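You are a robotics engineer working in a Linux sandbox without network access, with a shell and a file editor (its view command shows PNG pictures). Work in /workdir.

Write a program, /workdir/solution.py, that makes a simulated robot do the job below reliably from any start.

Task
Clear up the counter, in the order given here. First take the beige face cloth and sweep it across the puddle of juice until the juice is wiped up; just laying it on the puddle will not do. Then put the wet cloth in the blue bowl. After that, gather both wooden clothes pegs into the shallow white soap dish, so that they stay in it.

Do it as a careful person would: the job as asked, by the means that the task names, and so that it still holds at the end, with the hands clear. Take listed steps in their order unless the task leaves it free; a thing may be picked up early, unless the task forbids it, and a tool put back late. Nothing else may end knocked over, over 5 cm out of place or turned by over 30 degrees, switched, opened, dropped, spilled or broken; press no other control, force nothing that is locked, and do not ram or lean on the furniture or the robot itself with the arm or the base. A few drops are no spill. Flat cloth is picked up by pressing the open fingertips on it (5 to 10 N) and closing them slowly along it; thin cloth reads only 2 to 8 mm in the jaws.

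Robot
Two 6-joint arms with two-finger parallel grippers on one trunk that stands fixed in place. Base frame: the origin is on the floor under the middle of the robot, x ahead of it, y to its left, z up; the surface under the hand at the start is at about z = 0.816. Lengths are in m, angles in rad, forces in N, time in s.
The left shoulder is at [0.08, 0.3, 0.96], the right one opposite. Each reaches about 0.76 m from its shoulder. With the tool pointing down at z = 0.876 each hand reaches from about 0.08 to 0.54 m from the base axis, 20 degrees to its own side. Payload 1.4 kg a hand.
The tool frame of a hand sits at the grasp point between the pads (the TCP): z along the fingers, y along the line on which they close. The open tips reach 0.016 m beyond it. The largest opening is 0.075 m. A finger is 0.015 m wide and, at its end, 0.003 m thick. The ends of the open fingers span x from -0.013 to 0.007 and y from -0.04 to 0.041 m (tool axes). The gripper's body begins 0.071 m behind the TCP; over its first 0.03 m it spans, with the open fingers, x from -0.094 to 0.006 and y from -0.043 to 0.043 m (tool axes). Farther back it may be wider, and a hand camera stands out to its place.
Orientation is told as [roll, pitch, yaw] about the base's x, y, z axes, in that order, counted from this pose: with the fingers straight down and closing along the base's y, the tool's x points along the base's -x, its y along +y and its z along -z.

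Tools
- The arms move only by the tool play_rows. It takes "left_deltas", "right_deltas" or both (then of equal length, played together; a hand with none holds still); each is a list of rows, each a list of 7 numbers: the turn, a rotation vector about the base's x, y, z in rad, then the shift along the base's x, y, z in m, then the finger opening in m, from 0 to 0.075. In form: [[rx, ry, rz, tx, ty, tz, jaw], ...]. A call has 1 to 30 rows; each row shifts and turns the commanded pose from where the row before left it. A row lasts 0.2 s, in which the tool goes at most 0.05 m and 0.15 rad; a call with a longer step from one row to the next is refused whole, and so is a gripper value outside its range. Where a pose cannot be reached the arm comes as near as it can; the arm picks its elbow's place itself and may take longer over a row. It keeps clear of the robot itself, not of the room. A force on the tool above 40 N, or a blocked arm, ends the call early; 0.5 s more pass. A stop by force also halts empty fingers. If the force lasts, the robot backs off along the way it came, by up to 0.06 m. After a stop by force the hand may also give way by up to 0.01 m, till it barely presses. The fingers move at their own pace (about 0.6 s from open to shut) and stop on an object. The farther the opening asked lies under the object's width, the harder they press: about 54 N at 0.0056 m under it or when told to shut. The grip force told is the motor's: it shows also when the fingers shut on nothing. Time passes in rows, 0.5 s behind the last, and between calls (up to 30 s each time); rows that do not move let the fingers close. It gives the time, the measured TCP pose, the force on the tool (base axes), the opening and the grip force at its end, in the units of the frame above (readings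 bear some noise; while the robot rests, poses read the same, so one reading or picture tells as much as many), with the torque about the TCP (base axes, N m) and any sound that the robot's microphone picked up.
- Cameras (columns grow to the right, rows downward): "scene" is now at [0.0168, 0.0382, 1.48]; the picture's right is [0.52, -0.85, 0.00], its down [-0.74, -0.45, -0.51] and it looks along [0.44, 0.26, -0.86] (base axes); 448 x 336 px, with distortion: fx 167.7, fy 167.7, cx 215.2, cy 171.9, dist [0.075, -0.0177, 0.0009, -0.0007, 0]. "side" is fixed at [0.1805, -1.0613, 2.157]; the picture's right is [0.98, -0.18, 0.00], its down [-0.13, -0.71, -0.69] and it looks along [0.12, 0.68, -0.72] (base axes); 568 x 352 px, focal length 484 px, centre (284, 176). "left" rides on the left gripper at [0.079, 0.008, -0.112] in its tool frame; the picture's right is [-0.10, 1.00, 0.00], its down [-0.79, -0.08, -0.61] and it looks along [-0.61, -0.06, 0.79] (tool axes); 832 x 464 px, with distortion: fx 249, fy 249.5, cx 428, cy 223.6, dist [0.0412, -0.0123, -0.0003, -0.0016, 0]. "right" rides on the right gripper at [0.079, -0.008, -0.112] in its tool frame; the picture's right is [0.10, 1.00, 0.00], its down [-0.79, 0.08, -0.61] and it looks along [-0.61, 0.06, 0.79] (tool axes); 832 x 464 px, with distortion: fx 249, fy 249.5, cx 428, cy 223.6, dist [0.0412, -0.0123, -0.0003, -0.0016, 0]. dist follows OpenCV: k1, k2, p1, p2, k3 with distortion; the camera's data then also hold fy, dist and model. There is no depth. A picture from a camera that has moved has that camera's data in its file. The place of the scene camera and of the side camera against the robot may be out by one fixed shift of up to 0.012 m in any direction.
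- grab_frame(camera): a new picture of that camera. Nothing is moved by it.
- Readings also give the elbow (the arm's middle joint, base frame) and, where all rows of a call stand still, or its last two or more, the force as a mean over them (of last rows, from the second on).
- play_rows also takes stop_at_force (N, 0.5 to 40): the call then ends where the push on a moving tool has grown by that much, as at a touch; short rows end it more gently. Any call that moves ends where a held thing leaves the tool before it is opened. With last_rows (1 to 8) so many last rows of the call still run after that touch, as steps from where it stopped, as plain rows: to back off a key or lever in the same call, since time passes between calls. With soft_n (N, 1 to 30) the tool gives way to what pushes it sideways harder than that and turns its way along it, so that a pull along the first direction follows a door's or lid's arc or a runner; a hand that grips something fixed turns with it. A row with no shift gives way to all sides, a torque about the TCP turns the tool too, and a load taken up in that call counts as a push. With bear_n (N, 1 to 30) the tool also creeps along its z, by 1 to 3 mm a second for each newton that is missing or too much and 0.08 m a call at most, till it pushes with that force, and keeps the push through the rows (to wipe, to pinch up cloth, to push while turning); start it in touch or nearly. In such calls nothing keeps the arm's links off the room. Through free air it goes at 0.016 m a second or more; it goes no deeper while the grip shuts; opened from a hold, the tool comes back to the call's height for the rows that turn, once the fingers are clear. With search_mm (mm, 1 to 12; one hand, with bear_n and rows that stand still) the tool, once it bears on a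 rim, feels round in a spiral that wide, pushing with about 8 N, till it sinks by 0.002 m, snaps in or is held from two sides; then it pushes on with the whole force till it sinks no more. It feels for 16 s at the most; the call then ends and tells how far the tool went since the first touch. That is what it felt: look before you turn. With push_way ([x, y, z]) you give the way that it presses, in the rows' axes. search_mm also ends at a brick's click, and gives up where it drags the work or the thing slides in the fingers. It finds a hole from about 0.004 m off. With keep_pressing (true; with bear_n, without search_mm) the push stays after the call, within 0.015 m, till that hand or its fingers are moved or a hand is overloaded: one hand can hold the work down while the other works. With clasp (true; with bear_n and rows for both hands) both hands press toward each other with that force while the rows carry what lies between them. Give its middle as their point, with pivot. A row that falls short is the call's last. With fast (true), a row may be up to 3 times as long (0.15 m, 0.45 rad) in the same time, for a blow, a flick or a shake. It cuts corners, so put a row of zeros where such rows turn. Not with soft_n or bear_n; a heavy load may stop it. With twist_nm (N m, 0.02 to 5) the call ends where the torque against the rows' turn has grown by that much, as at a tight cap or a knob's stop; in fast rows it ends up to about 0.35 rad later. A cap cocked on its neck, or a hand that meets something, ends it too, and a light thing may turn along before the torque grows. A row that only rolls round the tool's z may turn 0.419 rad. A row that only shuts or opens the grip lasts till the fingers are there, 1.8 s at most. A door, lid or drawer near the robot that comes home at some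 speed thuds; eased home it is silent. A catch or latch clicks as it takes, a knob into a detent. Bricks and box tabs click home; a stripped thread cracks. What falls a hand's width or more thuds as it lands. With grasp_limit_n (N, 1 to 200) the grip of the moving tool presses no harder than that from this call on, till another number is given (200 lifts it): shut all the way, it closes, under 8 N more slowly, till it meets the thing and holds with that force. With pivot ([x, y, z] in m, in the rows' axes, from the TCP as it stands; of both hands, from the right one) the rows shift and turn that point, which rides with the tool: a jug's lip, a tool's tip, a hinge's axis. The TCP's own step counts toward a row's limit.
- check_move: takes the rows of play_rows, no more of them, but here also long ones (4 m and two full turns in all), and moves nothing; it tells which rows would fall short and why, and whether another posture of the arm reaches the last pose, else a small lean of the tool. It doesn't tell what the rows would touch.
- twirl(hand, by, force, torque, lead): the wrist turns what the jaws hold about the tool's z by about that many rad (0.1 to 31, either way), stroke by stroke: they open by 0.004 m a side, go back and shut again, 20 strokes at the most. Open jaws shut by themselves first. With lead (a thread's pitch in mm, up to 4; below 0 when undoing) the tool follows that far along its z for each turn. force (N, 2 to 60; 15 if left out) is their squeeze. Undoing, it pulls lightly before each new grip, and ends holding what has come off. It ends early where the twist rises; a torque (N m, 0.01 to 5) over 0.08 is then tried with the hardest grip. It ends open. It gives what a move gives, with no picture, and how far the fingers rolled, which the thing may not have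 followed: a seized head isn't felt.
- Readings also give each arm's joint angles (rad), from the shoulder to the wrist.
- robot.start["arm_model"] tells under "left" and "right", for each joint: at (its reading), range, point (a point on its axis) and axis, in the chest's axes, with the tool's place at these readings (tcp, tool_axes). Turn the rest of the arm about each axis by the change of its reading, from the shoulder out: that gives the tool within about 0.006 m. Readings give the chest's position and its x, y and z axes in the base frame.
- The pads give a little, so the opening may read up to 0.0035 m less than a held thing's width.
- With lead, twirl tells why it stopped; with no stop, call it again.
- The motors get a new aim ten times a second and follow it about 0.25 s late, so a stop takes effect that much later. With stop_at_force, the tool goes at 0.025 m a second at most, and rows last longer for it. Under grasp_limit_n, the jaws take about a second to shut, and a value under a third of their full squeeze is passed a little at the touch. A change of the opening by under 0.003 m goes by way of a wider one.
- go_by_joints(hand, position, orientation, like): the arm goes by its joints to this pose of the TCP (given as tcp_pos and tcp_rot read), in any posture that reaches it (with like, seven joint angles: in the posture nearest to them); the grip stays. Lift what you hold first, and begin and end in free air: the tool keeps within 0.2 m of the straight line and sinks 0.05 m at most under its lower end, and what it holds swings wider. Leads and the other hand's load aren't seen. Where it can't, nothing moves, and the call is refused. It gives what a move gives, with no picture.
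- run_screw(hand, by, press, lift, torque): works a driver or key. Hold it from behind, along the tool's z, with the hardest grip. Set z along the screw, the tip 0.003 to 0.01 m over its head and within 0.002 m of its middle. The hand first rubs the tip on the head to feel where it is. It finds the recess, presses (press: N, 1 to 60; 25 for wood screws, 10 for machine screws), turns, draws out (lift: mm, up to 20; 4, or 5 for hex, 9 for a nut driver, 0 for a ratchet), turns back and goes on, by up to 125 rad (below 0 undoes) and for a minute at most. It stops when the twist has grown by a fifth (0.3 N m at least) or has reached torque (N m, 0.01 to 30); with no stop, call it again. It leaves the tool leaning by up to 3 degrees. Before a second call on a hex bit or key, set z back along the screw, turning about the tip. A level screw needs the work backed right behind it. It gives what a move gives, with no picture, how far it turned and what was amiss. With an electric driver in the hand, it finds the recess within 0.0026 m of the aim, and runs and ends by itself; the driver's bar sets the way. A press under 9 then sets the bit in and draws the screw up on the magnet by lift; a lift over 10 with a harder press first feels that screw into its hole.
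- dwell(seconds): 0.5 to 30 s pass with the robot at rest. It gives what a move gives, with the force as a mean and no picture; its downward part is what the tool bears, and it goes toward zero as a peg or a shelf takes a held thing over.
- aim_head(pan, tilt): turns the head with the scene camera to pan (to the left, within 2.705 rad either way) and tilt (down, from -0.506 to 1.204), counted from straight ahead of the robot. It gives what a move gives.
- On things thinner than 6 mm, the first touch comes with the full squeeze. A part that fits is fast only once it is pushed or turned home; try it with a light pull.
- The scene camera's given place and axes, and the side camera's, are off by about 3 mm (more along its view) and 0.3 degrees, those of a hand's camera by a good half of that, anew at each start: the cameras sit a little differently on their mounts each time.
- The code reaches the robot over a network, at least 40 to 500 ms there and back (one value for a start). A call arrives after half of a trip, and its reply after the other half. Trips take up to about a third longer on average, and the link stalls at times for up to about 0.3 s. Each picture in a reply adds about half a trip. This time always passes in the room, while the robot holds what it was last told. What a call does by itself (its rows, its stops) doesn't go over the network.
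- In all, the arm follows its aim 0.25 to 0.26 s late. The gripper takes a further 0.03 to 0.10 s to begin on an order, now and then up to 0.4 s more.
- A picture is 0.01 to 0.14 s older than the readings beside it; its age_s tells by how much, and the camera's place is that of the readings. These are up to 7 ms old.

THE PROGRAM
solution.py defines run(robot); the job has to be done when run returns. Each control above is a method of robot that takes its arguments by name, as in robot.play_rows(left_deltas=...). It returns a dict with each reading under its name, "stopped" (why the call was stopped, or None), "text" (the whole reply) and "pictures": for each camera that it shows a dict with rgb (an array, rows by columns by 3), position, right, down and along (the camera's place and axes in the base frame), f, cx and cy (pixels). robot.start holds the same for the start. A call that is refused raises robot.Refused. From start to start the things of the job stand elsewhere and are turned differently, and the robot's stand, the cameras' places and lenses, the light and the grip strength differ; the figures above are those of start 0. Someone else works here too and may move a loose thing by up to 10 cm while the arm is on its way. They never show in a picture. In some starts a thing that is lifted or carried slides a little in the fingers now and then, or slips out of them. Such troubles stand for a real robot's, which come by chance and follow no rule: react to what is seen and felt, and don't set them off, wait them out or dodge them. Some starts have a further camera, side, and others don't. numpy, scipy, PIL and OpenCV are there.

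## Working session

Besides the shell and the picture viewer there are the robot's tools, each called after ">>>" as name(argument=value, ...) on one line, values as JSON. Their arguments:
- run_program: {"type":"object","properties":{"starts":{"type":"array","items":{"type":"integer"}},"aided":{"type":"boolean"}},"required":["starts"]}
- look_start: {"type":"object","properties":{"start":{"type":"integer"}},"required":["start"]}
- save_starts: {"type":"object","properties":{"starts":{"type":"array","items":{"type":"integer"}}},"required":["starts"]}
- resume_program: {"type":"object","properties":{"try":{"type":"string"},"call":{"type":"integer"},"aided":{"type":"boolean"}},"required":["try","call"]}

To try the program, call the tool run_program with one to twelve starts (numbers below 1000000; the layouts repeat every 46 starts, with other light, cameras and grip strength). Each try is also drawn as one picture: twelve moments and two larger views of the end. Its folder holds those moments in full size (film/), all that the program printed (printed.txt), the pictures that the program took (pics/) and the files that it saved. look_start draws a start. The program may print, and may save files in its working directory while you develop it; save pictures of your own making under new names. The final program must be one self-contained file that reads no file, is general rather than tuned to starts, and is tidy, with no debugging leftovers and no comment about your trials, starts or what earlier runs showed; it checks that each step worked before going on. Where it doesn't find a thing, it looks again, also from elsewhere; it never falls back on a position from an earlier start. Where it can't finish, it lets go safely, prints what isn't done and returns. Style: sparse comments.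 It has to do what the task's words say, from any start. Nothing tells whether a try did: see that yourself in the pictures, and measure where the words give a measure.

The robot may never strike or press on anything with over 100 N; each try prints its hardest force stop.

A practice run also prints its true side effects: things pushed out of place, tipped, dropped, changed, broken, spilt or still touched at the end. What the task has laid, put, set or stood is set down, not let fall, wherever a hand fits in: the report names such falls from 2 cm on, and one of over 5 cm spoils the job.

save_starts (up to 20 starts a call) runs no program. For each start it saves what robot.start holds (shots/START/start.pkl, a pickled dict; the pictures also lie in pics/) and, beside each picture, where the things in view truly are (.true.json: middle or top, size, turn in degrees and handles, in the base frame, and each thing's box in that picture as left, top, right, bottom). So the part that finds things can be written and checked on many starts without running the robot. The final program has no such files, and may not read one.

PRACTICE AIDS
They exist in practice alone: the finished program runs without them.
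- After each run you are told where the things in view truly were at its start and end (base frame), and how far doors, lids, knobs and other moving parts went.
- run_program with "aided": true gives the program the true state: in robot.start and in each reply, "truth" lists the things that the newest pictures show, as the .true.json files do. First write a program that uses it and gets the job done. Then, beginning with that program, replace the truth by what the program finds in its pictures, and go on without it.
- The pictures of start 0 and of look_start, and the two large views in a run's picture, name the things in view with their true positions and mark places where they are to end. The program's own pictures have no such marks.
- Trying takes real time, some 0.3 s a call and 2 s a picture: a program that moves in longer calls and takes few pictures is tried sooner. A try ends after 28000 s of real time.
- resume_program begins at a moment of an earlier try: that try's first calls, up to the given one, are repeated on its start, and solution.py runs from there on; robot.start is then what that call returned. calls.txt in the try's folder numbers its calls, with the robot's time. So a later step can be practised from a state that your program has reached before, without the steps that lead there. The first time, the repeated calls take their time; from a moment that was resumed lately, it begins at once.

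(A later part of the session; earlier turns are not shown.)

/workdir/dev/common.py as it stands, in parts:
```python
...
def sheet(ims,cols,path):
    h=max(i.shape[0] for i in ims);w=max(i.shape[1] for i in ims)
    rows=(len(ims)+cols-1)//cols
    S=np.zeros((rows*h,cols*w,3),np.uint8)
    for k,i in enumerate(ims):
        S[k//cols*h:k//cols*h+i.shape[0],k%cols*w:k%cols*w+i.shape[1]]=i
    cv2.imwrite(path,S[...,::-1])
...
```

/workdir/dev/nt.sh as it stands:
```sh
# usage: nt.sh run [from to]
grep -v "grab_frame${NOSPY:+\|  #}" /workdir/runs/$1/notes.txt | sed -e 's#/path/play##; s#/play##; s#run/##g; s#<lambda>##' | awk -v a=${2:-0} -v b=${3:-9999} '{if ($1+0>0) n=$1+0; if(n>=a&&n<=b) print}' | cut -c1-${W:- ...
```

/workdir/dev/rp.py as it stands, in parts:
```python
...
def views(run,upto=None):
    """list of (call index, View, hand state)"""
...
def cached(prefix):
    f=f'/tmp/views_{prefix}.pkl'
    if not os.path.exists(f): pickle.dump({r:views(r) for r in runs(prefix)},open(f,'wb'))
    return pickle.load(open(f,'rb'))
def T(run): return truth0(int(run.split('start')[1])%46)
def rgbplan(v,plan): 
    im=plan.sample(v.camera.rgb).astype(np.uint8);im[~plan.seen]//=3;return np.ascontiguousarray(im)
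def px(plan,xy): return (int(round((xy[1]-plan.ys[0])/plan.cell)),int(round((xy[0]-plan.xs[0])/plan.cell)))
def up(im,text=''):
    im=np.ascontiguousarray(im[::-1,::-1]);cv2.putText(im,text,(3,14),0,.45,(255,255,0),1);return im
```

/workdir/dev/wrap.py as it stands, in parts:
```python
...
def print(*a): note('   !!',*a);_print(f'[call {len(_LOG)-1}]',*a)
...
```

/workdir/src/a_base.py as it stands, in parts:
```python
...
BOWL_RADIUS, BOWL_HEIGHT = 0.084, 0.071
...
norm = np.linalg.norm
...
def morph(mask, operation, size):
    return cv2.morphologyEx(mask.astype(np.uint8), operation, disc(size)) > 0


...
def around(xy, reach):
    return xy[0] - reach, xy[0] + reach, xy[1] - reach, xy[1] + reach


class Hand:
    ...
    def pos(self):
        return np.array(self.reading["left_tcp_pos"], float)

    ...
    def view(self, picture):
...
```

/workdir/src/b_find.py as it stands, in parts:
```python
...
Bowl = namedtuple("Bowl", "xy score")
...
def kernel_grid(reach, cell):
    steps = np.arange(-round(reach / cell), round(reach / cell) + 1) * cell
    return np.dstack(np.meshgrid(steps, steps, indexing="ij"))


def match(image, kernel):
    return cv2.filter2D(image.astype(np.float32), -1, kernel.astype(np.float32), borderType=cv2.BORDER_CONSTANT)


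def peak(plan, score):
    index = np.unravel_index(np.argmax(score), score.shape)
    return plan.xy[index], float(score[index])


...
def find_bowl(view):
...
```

View /workdir/dev/a.png

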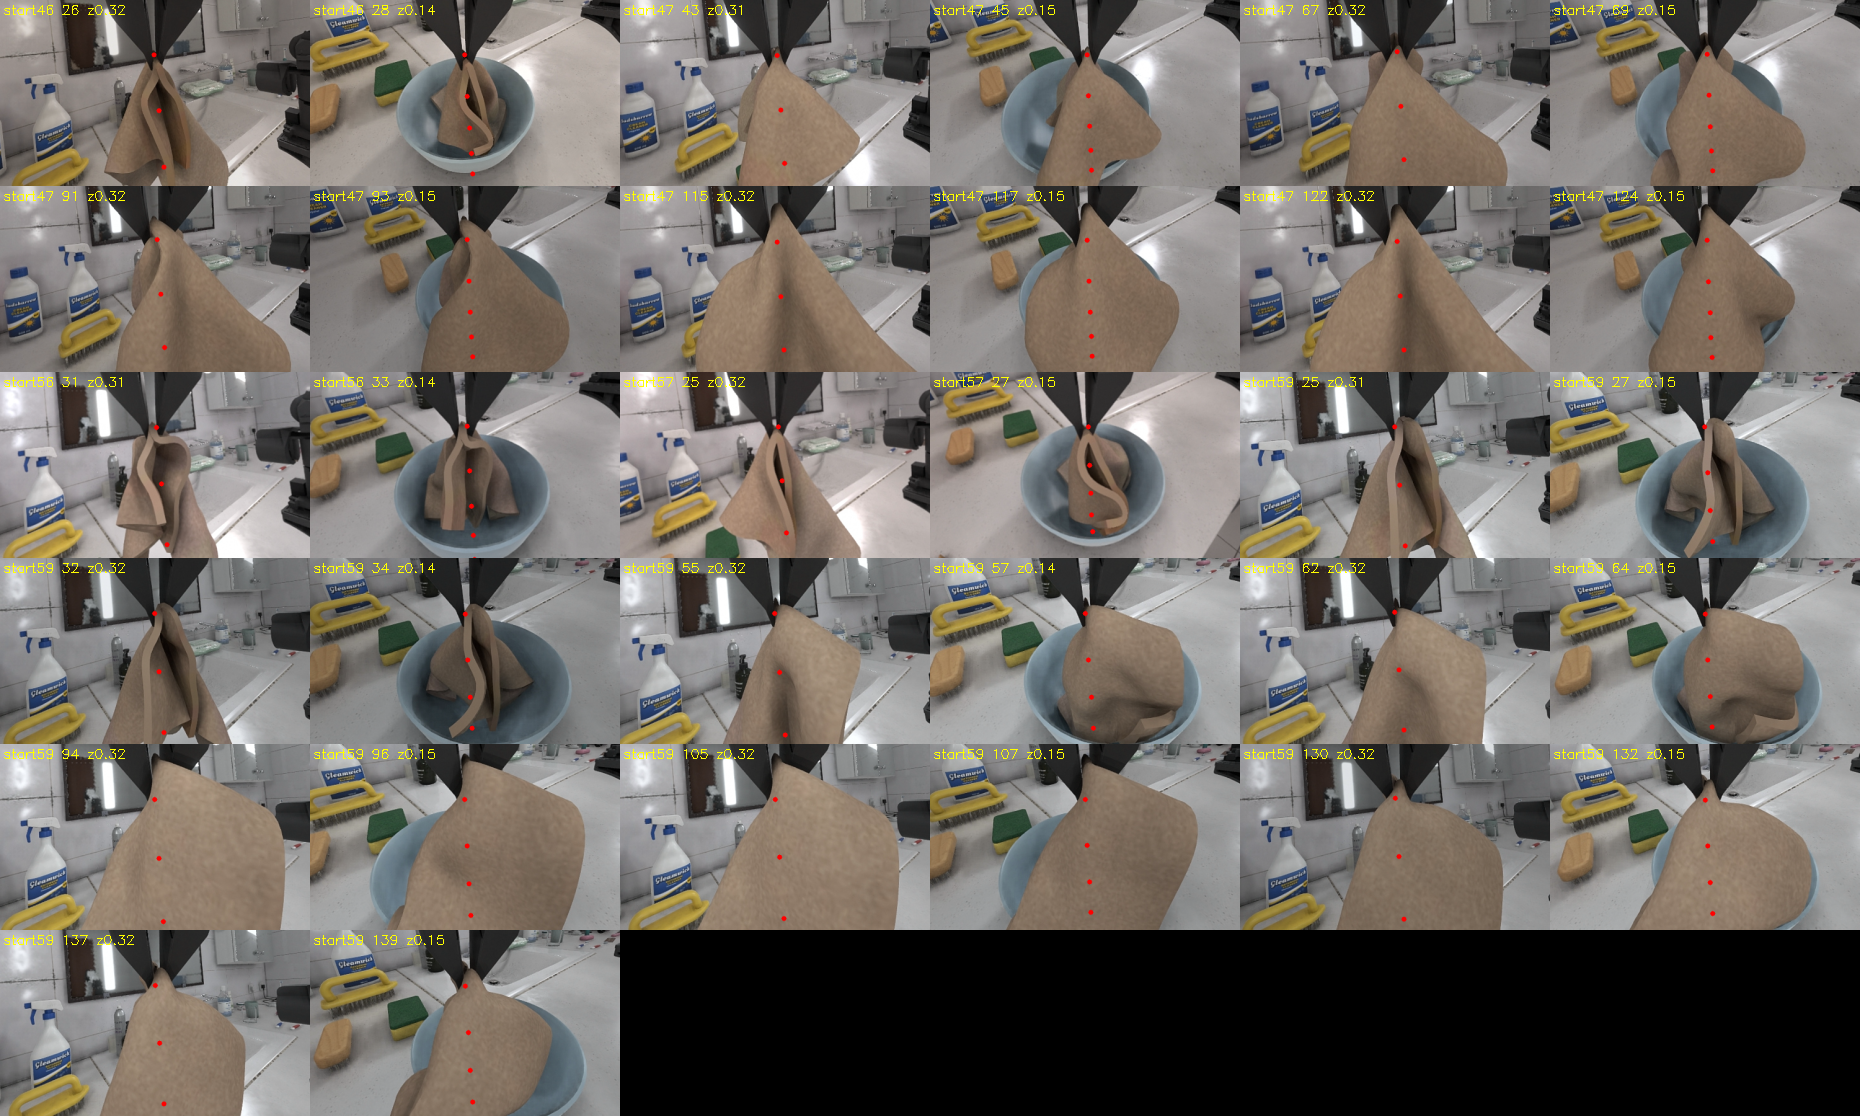

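```bash
cd /workdir; W=210 sh dev/nt.sh 015_start47 126 200 | grep -v find_juice
```

```text
126 304.2 use_cloth/stow/set_jaw [0.4998, 0.0174, 0.8805] [ -1. -21. -29.] F [-4.9, 1.6, 0.1] jaw 0.0324 0.1 
127 306.7 stow/move/follow [0.4991, 0.0189, 0.9773] [ -1. -28. -29.] F [0.7, -0.5, -0.6] jaw 0.0324 0.1 
128 309.5 look_from/travel/follow [0.3204, 0.2194, 1.0357] [ -1. -12.   3.] F [3.7, -1.7, 3.8] jaw 0.0324 0.0 
129 310.6 survey/look_from/set_jaw [0.3193, 0.2198, 1.0351] [ -1. -12.   3.] F [2.7, -1.5, 1.6] jaw 0.0 45.0 
   # find_dish [0.496, 0.378, 1.466, 0.734]
   # find_bowl [0.518, 0.004, 0.632]
   # find_pegs [[0.389, 0.014, -2.742], [0.388, 0.26, 0.801]]
131 315.8 look_from/travel/follow [0.3859, 0.2014, 1.0755] [ -2. -22.   4.] F [3.1, 1.1, 1.7] jaw 0.0 44.3 
   # find_dish [0.496, 0.374, 1.536, 0.762]
   # find_bowl [0.518, 0.0, 0.705]
   # find_pegs []
   = survey in_bowl 0.7917 wiped True dish [0.496, 0.374, 1.536, 0.762] bowl [0.518, 0.0, 0.705] loose [[0.389, 0.014, -2.742], [0.388, 0.26, 0.801]] laid []
133 322.2 pick_peg/travel/follow [0.3865, 0.26, 0.8756] [-1. -1. 48.] F [-1.2, -1.1, 1.8] jaw 0.04 0.2 
   # find_pegs [[0.389, 0.259, 0.801]]
135 324.0 pick_peg/move/follow [0.3877, 0.2582, 0.8481] [-1. -1. 49.] F [-0.8, -0.3, 1.8] jaw 0.04 0.1 
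136 325.5 pick_peg/press/shift [0.3885, 0.2592, 0.8309] [-1. -1. 49.] F [-2.2, -1.1, 4.2] jaw 0.04 0.2 
137 326.4 pick_peg/press/shift [0.3886, 0.2593, 0.8306] [-1. -1. 49.] F [-1.9, -0.6, 7.5] jaw 0.04 0.3 
138 328.1 move_peg/pick_peg/set_jaw [0.3861, 0.2618, 0.83] [ 0. -1. 49.] F [1.1, 0.6, 8.9] jaw 0.0114 58.0 
139 330.0 move_peg/pick_peg/shift [0.384, 0.2601, 0.8591] [ 0.  0. 49.] F [2.9, 0.3, -2.8] jaw 0.0114 58.4 
140 333.2 lay_peg/travel/follow [0.5094, 0.3667, 0.8798] [-1. -0. 90.] F [-0.1, 0.1, 1.5] jaw 0.0114 58.1 
   # find_dish [0.498, 0.378, 1.536, 0.666]
142 335.6 lay_peg/move/follow [0.5123, 0.3703, 0.8659] [-1. -0. 90.] F [-5.6, -2.8, 1.3] jaw 0.0113 57.7 
143 336.5 lay_peg/settle/shift [0.5095, 0.3709, 0.8585] [-1. -0. 91.] F [4.8, 1.2, 0.8] jaw 0.0113 58.0 
144 337.4 lay_peg/settle/shift [0.5085, 0.3706, 0.8587] [-1. -0. 90.] F [-4.5, -2.2, -1.5] jaw 0.0113 58.3 
145 338.3 lay_peg/settle/shift [0.5085, 0.3708, 0.8607] [-1. -0. 90.] F [-3.7, -1.6, -1.0] jaw 0.0113 57.8 
146 340.0 lay_peg/press/shift [0.5117, 0.3721, 0.8447] [-1. -0. 90.] F [-0.1, -0.2, 1.1] jaw 0.0113 58.0 
147 340.9 lay_peg/press/shift [0.5121, 0.3723, 0.8414] [-2. -0. 91.] F [5.0, -0.1, 5.1] jaw 0.0113 58.0 
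148 342.2 move_peg/lay_peg/set_jaw [0.512, 0.3722, 0.8409] [-2. -0. 91.] F [0.1, 0.2, 2.2] jaw 0.0224 0.1 
149 344.1 move_peg/lay_peg/shift [0.5082, 0.3707, 0.8722] [ 0.  0. 91.] F [4.6, 1.5, -2.0] jaw 0.0224 0.0 
150 349.3 look_from/travel/follow [0.3215, 0.2202, 1.0354] [ -1. -12.   4.] F [0.3, -0.3, 0.2] jaw 0.0224 0.1 
151 350.4 survey/look_from/set_jaw [0.3209, 0.2204, 1.0355] [ -1. -12.   4.] F [1.8, 0.3, 0.4] jaw 0.0 43.0 
   # find_dish [0.496, 0.374, 1.466, 0.731]
   # find_bowl [0.518, 0.0, 0.665]
   # find_pegs [[0.521, 0.374, 1.515], [0.388, 0.012, -2.746]]
153 355.1 look_from/travel/follow [0.3896, 0.2014, 1.077] [ -2. -22.   3.] F [-5.9, 2.3, -6.3] jaw 0.0 42.6 
   # find_dish [0.496, 0.374, 1.466, 0.758]
   # find_bowl [0.52, 0.0, 0.677]
   # find_pegs [[0.518, 0.375, 1.52]]
   = survey in_bowl 0.7822 wiped True dish [0.496, 0.374, 1.466, 0.758] bowl [0.52, 0.0, 0.677] loose [[0.388, 0.012, -2.746]] laid [[0.511, 0.37, 1.52]]
155 362.1 pick_peg/travel/follow [0.3834, 0.0083, 0.8813] [ -3. -20.  26.] F [0.2, -0.6, 2.1] jaw 0.0397 0.1 
   # find_pegs [[0.392, 0.009, -2.739]]
157 364.0 pick_peg/move/follow [0.3875, 0.0014, 0.8599] [ -3. -20.  26.] F [-2.1, 1.6, 3.9] jaw 0.0401 0.1 
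158 365.1 pick_peg/settle/shift [0.3833, 0.0064, 0.8406] [ -3. -20.  26.] F [-0.8, -0.2, 2.0] jaw 0.0399 0.1 
159 366.0 pick_peg/settle/shift [0.383, 0.0084, 0.8429] [ -2. -20.  26.] F [-4.4, 2.6, -0.4] jaw 0.0399 0.1 
160 366.9 pick_peg/settle/shift [0.3878, 0.0073, 0.851] [ -2. -20.  26.] F [-0.9, 0.1, -0.8] jaw 0.0399 0.2 
161 368.6 pick_peg/press/shift [0.3889, 0.0068, 0.8363] [ -3. -20.  26.] F [-0.3, -0.6, 3.8] jaw 0.0399 0.1 
162 369.4 pick_peg/press/shift [0.389, 0.0068, 0.8359] [ -3. -20.  26.] F [2.3, -4.7, 8.9] jaw 0.0399 0.2 
163 371.1 move_peg/pick_peg/set_jaw [0.3875, 0.0099, 0.8357] [ -2. -20.  26.] F [-3.5, 2.8, 6.3] jaw 0.0111 57.7 
164 373.0 move_peg/pick_peg/shift [0.3861, 0.0113, 0.8612] [ -1. -20.  25.] F [1.1, 1.1, -1.5] jaw 0.0111 58.0 
165 379.8 lay_peg/travel/follow [0.4789, 0.3692, 0.8798] [ -3. -20.  85.] F [0.3, 0.7, 1.7] jaw 0.0111 58.4 
   # find_dish [0.5, 0.376, 1.466, 0.647]
167 382.1 lay_peg/move/follow [0.4837, 0.3705, 0.8642] [ -3. -20.  85.] F [-1.6, -1.7, 1.1] jaw 0.0111 57.6 
168 383.8 lay_peg/press/shift [0.4844, 0.3727, 0.8432] [ -3. -20.  85.] F [-2.2, -1.5, 3.2] jaw 0.0111 57.9 
169 384.7 lay_peg/press/shift [0.4846, 0.3728, 0.843] [ -3. -20.  85.] F [1.8, -1.3, 5.1] jaw 0.0111 58.1 
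170 386.0 move_peg/lay_peg/set_jaw [0.4839, 0.3726, 0.8396] [ -2. -20.  85.] F [1.3, -0.8, 5.0] jaw 0.0222 0.3 
171 387.9 move_peg/lay_peg/shift [0.4813, 0.3713, 0.8718] [ -1. -20.  85.] F [0.6, 0.5, -1.8] jaw 0.0222 0.0 
172 392.4 look_from/travel/follow [0.3225, 0.2209, 1.0342] [ -0. -13.   4.] F [5.4, -0.5, 1.8] jaw 0.0222 0.0 
173 393.5 survey/look_from/set_jaw [0.3224, 0.2206, 1.0341] [ -0. -13.   4.] F [2.8, -0.5, 1.6] jaw 0.0001 43.7 
   # find_dish [0.494, 0.374, 1.466, 0.74]
   # find_bowl [0.542, 0.0, 0.526]
   # find_pegs [[0.493, 0.371, 1.361], [0.519, 0.373, 1.571]]
175 399.0 look_from/travel/follow [0.3872, 0.2018, 1.0746] [ -2. -22.   4.] F [-5.4, 2.0, -5.2] jaw 0.0001 43.8 
   # find_dish [0.494, 0.374, 1.466, 0.777]
   # find_bowl [0.544, 0.0, 0.594]
   # find_pegs [[0.488, 0.377, 1.361], [0.52, 0.367, 1.571]]
   = survey in_bowl 0.8314 wiped True dish [0.494, 0.374, 1.466, 0.777] bowl [0.544, 0.0, 0.594] loose [] laid [[0.482, 0.372, 1.361], [0.513, 0.362, 1.571]]
```

```bash
cd /workdir; W=210 sh dev/nt.sh 015_start59 0 48; grep -i "bowl" runs/015_start59/printed.txt | head
```

```text
1 2.6 look_from/travel/follow [0.32, 0.2175, 1.0366] [ -1. -15.   1.] F [4.4, 0.6, 2.1] jaw 0.0749 0.0 
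2 3.9 survey/look_from/set_jaw [0.3198, 0.2175, 1.0365] [ -1. -15.   1.] F [2.3, -1.7, 1.4] jaw 0.0 46.1 
   # find_dish [0.432, 0.43, 1.536, 0.771]
   # find_bowl [0.55, -0.036, 0.613]
   # find_pegs [[0.418, 0.199, 2.201], [0.43, 0.318, -2.436]]
4 9.0 look_from/travel/follow [0.3892, 0.1992, 1.0775] [ -2. -26.   2.] F [-6.2, 3.2, -5.1] jaw 0.0 46.1 
   # find_dish [0.434, 0.434, 1.536, 0.655]
   # find_bowl [0.552, -0.038, 0.569]
   # find_pegs [[0.43, 0.319, -2.432]]
   # find_juice (318, 0.27)
   # find_juice (1692, 1.0)
6 14.2 look_from/travel/follow [0.4873, 0.3015, 1.0338] [ -0. -35.   1.] F [-3.7, 0.1, -0.5] jaw 0.0 45.8 
   # find_dish None
   # find_bowl [0.556, -0.038, 0.499]
   # find_pegs []
   # find_juice (318, 0.27)
   # find_juice (1692, 1.0)
   # find_juice (1708, 0.99)
   = survey in_bowl 0 wiped False dish [0.432, 0.43, 1.536, 0.771] bowl [0.55, -0.036, 0.613] loose [[0.418, 0.199, 2.201], [0.43, 0.318, -2.436]] laid []
8 20.1 pinch_on_counter/travel/follow [0.6635, 0.3249, 0.9056] [ -1. -41.   3.] F [13.4, -1.3, 1.7] jaw 0.0602 0.1 
   # still_lies True
10 22.2 pinch/move/follow [0.6956, 0.3271, 0.8573] [ -1. -43.   3.] F [-16.3, -1.3, -0.8] jaw 0.0602 0.1 
11 23.0 pinch/settle/shift [0.6958, 0.3275, 0.8493] [ -1. -43.   3.] F [8.8, -0.6, 1.5] jaw 0.0602 0.0 
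12 24.8 pinch/press/shift [0.7087, 0.3284, 0.8472] [ -1. -47.   3.] F [0.0, -0.2, 5.1] jaw 0.0602 0.0 
13 38.1 pinch_on_counter/pinch/set_jaw [0.712, 0.329, 0.8474] [ -1. -48.   3.] F [-5.4, -0.9, 3.4] jaw 0.0064 15.9 
14 39.5 pinch_on_counter/pinch/shift [0.6971, 0.3278, 0.854] [ -1. -43.   3.] F [-11.9, -0.2, 0.4] jaw 0.0063 15.4 
15 43.7 carry/move/follow [0.6932, 0.3279, 1.0687] [ -1. -60.   4.] F [3.6, 1.2, 1.2] jaw 0.0062 15.3 
16 46.1 carry/move/follow [0.6217, 0.2321, 1.0602] [ -4. -47.   3.] F [11.3, -0.9, 5.6] jaw 0.0062 15.4 
17 50.1 carry/move/follow [0.6156, 0.2298, 0.8569] [ -1. -33.   1.] F [5.8, -1.2, 2.4] jaw 0.0062 15.1 
18 57.3 carry/move/follow [0.5369, 0.2382, 0.8558] [ -3. -37.   2.] F [4.9, -1.0, 2.7] jaw 0.0062 15.3 
19 59.8 carry/move/follow [0.5054, 0.2235, 0.8555] [ -3. -37.   3.] F [6.4, -3.0, 2.3] jaw 0.0062 14.7 
20 64.1 carry/move/follow [0.5391, 0.2299, 1.0641] [ -1. -32.   2.] F [-11.3, 1.2, -9.0] jaw 0.0062 15.5 
21 67.0 carry/move/follow [0.4653, 0.4008, 1.0618] [  2. -21.   1.] F [9.3, 1.9, 3.4] jaw 0.0062 15.1 
   # find_pegs []
   # find_juice (0, 0.9)
23 69.3 carry/move/follow [0.4634, 0.3999, 1.1158] [  4. -29.  -1.] F [5.1, 1.1, 3.9] jaw 0.0062 15.1 
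24 75.5 carry/move/follow [0.5283, -0.0195, 1.1228] [ -1. -58. -33.] F [-2.9, 2.7, -3.3] jaw 0.0062 14.9 
   # sideways_hang [-0.004, -0.006]
26 81.4 carry/move/follow [0.5339, -0.016, 0.9648] [ -0. -36. -33.] F [7.1, -6.1, 3.6] jaw 0.0062 14.9 
   # find_bowl None
28 84.7 carry/move/follow [0.5301, -0.0222, 1.1206] [ -1. -56. -33.] F [-3.7, 3.1, -3.9] jaw 0.0062 15.3 
29 87.8 look_from/travel/follow [0.3212, 0.2186, 1.1157] [ -4. -25.   1.] F [2.6, -1.4, 4.1] jaw 0.0062 14.3 
   # find_bowl [0.552, -0.034, 0.586]
31 92.8 carry/move/follow [0.5274, -0.0148, 1.1361] [ -2. -58. -31.] F [-9.5, 6.4, -7.7] jaw 0.0062 15.2 
   # sideways_hang [-0.004, -0.006]
33 98.5 carry/move/follow [0.5343, -0.0145, 0.9601] [ -1. -36. -33.] F [2.9, -2.5, 1.7] jaw 0.0062 14.7 
   # find_bowl None
35 101.5 carry/move/follow [0.535, -0.019, 0.884] [ -0. -29. -33.] F [6.0, -2.9, 1.8] jaw 0.0062 14.6 
36 102.7 use_cloth/stow/set_jaw [0.5334, -0.0185, 0.879] [ -0. -28. -33.] F [4.4, -2.5, 1.5] jaw 0.0312 0.0 
37 105.2 stow/move/follow [0.5339, -0.0186, 0.9779] [ -0. -37. -33.] F [5.2, -3.2, 0.9] jaw 0.0308 0.0 
38 108.2 look_from/travel/follow [0.3233, 0.213, 1.0425] [ -2. -16.   1.] F [3.2, -0.3, 2.2] jaw 0.0308 0.0 
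39 109.3 survey/look_from/set_jaw [0.323, 0.2132, 1.0424] [ -1. -16.   1.] F [2.3, -1.4, 1.7] jaw 0.0 45.0 
   # find_dish [0.432, 0.434, 1.536, 0.746]
   # find_bowl None
   # find_pegs [[0.417, 0.2, 2.199], [0.429, 0.319, -2.437]]
41 114.3 look_from/travel/follow [0.389, 0.1995, 1.083] [ -2. -26.   2.] F [-1.1, 1.3, 0.9] jaw 0.0 45.0 
   # find_dish [0.436, 0.434, 1.536, 0.639]
   # find_bowl [0.552, -0.038, 0.407]
   # find_pegs []
   # find_juice (0, 0.39)
   # find_juice (10, 1.0)
   = survey in_bowl 1.0 wiped False dish [0.432, 0.434, 1.536, 0.746] bowl [0.552, -0.038, 0.407] loose [[0.417, 0.2, 2.199], [0.429, 0.319, -2.437]] laid []
43 120.8 pinch_in_bowl/travel/follow [0.5456, -0.0306, 0.9653] [ -1. -40. -33.] F [-5.6, 3.7, -2.2] jaw 0.0495 0.1 
44 122.8 pinch/move/follow [0.5477, -0.0338, 0.8856] [ -1. -35. -33.] F [-12.2, 8.3, -1.0] jaw 0.0495 0.2 
45 123.8 pinch/settle/shift [0.5487, -0.0363, 0.8755] [ -1. -36. -33.] F [7.9, -5.0, 4.4] jaw 0.0495 0.1 
46 124.6 pinch/settle/shift [0.548, -0.0356, 0.8755] [ -1. -37. -33.] F [5.5, -4.2, 3.8] jaw 0.0495 0.0 
47 126.5 pinch/press/shift [0.5528, -0.0388, 0.8708] [ -1. -40. -33.] F [3.1, -4.0, 9.5] jaw 0.0494 0.1 
48 139.2 pinch_in_bowl/pinch/set_jaw [0.5528, -0.0397, 0.8663] [ -1. -40. -33.] F [-0.8, 0.9, 6.1] jaw 0.0073 30.5 
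```

```bash
cd /workdir/dev; cat > b2.py <<'E'
from rp import *
r=sys.argv[1];vs=views(r);b=np.array(T(r)['small plastic bowl'][0]['centre'][:2]);print(T(r)['small plastic bowl'][0])
ims=[];ims2=[]
for v in vs:
    if str(v.call) in sys.argv[2:]:
        plan=v.plan(BOWL_HEIGHT,around(b,.14),.001);im=rgbplan(v,plan)
        cv2.circle(im,px(plan,b),84,(255,0,0),1)
        f=find_bowl(v)
        if f: cv2.circle(im,px(plan,f.xy),84,(0,255,0),1)
        ims.append(up(im,f'{v.call}'))
        w=np.clip(128-plan.warm*400,0,255).astype(np.uint8);w=np.dstack([w]*3);w[(plan.warm<-.11)&(plan.yellow<.12),0]=0
        ims2.append(up(w))
sheet(ims+ims2,len(ims),'a.png')
E
python3 b2.py 015_start59 3 5 7 27 40 42
```

```text
{'name': 'small plastic bowl', 'centre': [0.541, -0.021, 0.852], 'size': [0.17, 0.166, 0.071], 'yaw': 18.0, 'tilt': 0, 'foot_top_z': [0.816, 0.887], 'box': [-9, 277, 225, 406]}
```

View /workdir/dev/a.png

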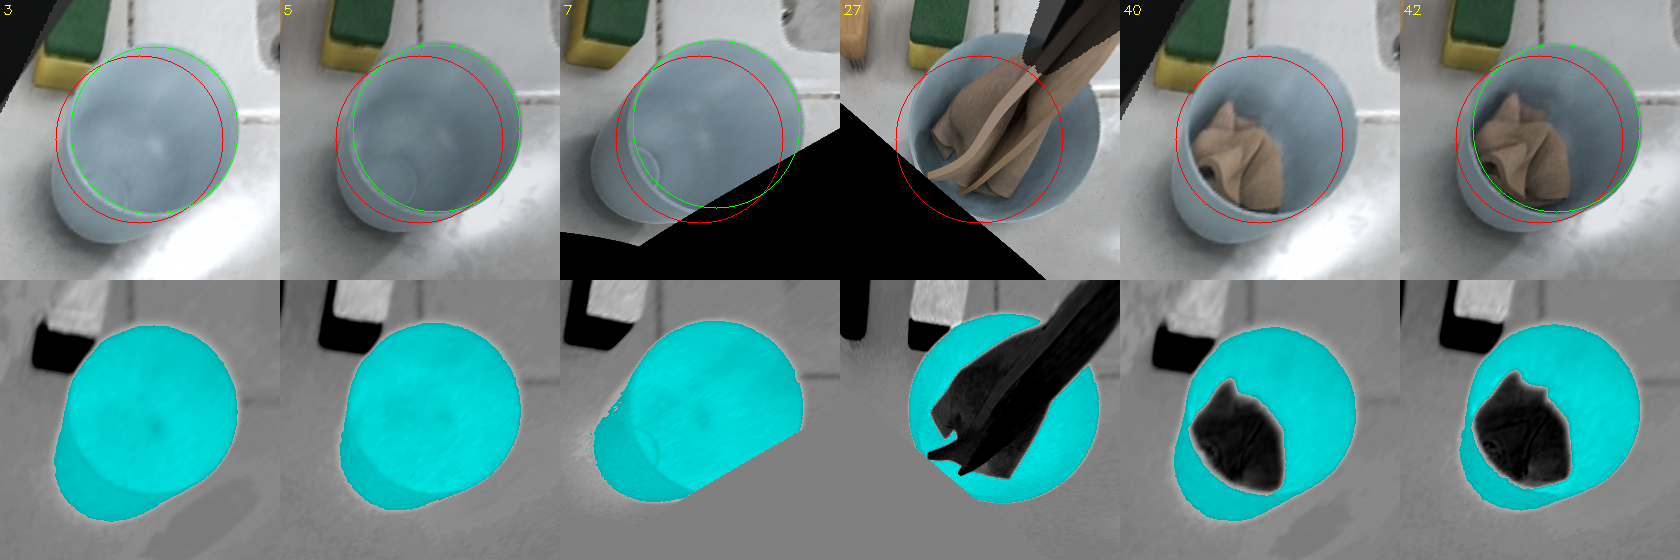

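```bash
cd /workdir/dev; cat > b3.py <<'E'
from rp import *
import time
def find_bowl2(view,lifts=(-0.007,0,0.007,0.014),pen=1.5):
    best=Bowl(None,0);bl=0
    for lift in lifts:
        plan = view.plan(BOWL_HEIGHT+lift)
        blue = morph(plan.seen & (plan.warm < -0.11) & (plan.yellow < 0.12), cv2.MORPH_OPEN, 3)
        other = plan.seen & ~blue & (plan.warm < 0.1)
        beyond = norm(kernel_grid(BOWL_RADIUS + 0.01, plan.cell), axis=2) - BOWL_RADIUS
        inner, outer = (ring / ring.sum() for ring in (np.abs(beyond + 0.004) <= 0.004, np.abs(beyond - 0.004) < 0.004))
        fit = match(blue * 1.0 - other, inner) - match(blue, outer)
        xy, score = peak(plan, fit / (0.5 + 0.5 * match(blue | other, inner)))
        score-=pen*abs(lift)
        if score>best.score: best,bl=Bowl(xy,score),lift
    return (best if best.score>.33 else None),bl
for pre in sys.argv[1:]:
  for r,vs in cached(pre).items():
    L=open(f'/workdir/runs/{r}/notes.txt').read().split('\n');b=np.array(T(r)['small plastic bowl'][0]['centre'][:2])
    who={int(l.split()[0]):l for l in L if 'grab_frame' in l};out=[]
    for v in vs[1:]:
        w=who[v.call]
        if ('survey' in w or 'stow/look' in w and v.pos[2]<1.05) and len(out)<7:
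            a=find_bowl(v);c,l=find_bowl2(v)
            f=lambda x:'  None  ' if x is None else f'{norm(x.xy-b)*1000:2.0f}/{x.score:.2f} '
            out.append(('S' if 'stow' in w else ' ')+f(a)+f(c)+f'{l*1000:+3.0f}')
    print(r[9:],'|'.join(out))
E
rm -f /tmp/views_*; python3 b3.py 014 015
```

```text
bash:  4219 Killed                     python3 b3.py 014 015
```

```bash
cd /workdir/dev; rm -f /tmp/views_*; sed -i 's/for r,vs in cached(pre).items():/for r in runs(pre):\n    vs=views(r,70)/' b3.py; time python3 b3.py 014 015
```

```text
49   7/0.65  7/0.65  +0| 10/0.61  3/0.64  -7| 16/0.52  2/0.52  -7|S10/0.36  2/0.46  -7| 14/0.41 14/0.41  +0| 16/0.44 16/0.44  +0| 14/0.40 14/0.40  +0
52   7/0.65  7/0.65  +0| 10/0.60  4/0.68  -7| 14/0.50 14/0.50  +0|  6/0.61  7/0.62  -7| 10/0.60  2/0.69  -7| 14/0.47 14/0.47  +0|S 9/0.38  8/0.63  -7
53   3/0.67  3/0.67  +0|  1/0.68  1/0.68  +0|  5/0.54  5/0.54  +0|S 3/0.82  3/0.82  +0|  8/0.47  8/0.47  +0|  5/0.53  5/0.53  +0|  8/0.49  8/0.49  +0
58   4/0.69  4/0.69  +0|  6/0.75  6/0.75  +0|  7/0.50  7/0.50  +0|S 7/0.80  7/0.80  +0|  8/0.59  8/0.59  +0|  9/0.68  9/0.68  +0|  5/0.60  5/0.60  +0
61   5/0.70  5/0.70  +0|  9/0.68  9/0.68  +0|  9/0.36  9/0.36  +7|S13/0.39 14/0.66  +7|  1/0.44  1/0.44  +0|  8/0.51  8/0.51  +0|  3/0.44  3/0.44  +0
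70   6/0.59  6/0.59  +0|  8/0.63  8/0.63  +0|  8/0.62  7/0.65  +7|S 9/0.42  8/0.78  +7|   None  13/0.43  +7|  6/0.44  6/0.45  +7|  1/0.33 12/0.42  +7
46  14/0.60  5/0.63  -7| 14/0.57  6/0.69  -7| 15/0.54  2/0.60  -7|S12/0.41  9/0.71  -7| 19/0.49 19/0.49  +0| 17/0.49  9/0.54  -7| 19/0.48 19/0.48  +0
47   2/0.64  2/0.64  +0|  2/0.69  2/0.69  +0|  2/0.57  2/0.57  +0|  2/0.67  2/0.67  +0|  2/0.69  2/0.69  +0|  3/0.55  3/0.55  +0|S 7/0.50  6/0.52  +7
48   6/0.64  6/0.64  +0|  8/0.63  3/0.69  +7| 10/0.51 10/0.51  +0|S 6/0.43  6/0.77  +7|  2/0.48 11/0.49  +7|  6/0.53  4/0.56  +7|  2/0.46 12/0.47  +7
51   6/0.69  6/0.69  +0|  8/0.68  3/0.72  -7|  9/0.34  9/0.34  +0|S 5/0.79  5/0.79  +0|  8/0.58  8/0.58  +0|  9/0.63  9/0.63  +0|  7/0.61  7/0.61  +0
54   4/0.59  4/0.59  +0|  8/0.61  8/0.61  +0|  5/0.37  5/0.37  +0|S 9/0.44  9/0.76  +7|  1/0.47  1/0.47  +0|  4/0.44  4/0.44  +0|  5/0.44 15/0.44  +7
55  14/0.59  4/0.67  -7| 17/0.49  8/0.74  -7| 18/0.48  6/0.51  -7|S12/0.53 12/0.72  -7| 18/0.48  8/0.48  -7| 18/0.48  8/0.57  -7| 14/0.49 14/0.49  +0
56   4/0.66  4/0.66  +0|  4/0.68  4/0.68  +0|  4/0.51 17/0.51  +7|S 2/0.51  2/0.67  +7|  8/0.45  8/0.45  +0|  4/0.43 13/0.47  +7|  6/0.40 17/0.44  +7
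57   4/0.67  4/0.67  +0|  5/0.69  5/0.69  +0| 10/0.58  6/0.59  +7|S 8/0.61  6/0.66  +7|  6/0.54  6/0.54  +0|  3/0.59  3/0.59  +0|  2/0.54  2/0.54  +0
59  17/0.60 17/0.60  +0| 20/0.57  9/0.68  +7| 23/0.49  6/0.53  +7|S  None  13/0.74 +14|S  None  15/0.72 +14|   None  28/0.44  -7| 20/0.41  7/0.45  +7
60   5/0.66  5/0.66  +0|  4/0.69  4/0.69  +0|  6/0.46  6/0.46  +0|S 4/0.42  4/0.78  +7|  5/0.42  5/0.42  +0|  1/0.47  1/0.47  +0|  5/0.41  5/0.41  +0
62   5/0.65  5/0.65  +0|  5/0.68  5/0.68  +0|  4/0.51  4/0.51  +0|S 6/0.38  5/0.76  +7|  2/0.46  2/0.46  +0|  2/0.49  9/0.49  +7|  5/0.47  5/0.47  +0
63   9/0.63  9/0.63  +0| 11/0.62  5/0.67  +7| 13/0.53  2/0.70  +7|S10/0.56  9/0.77  +7|  4/0.43 16/0.45  -7|  8/0.51  7/0.54  +7|  7/0.45  7/0.45  +0
real	1m58.251s
user	2m6.529s
sys	0m1.974s
```

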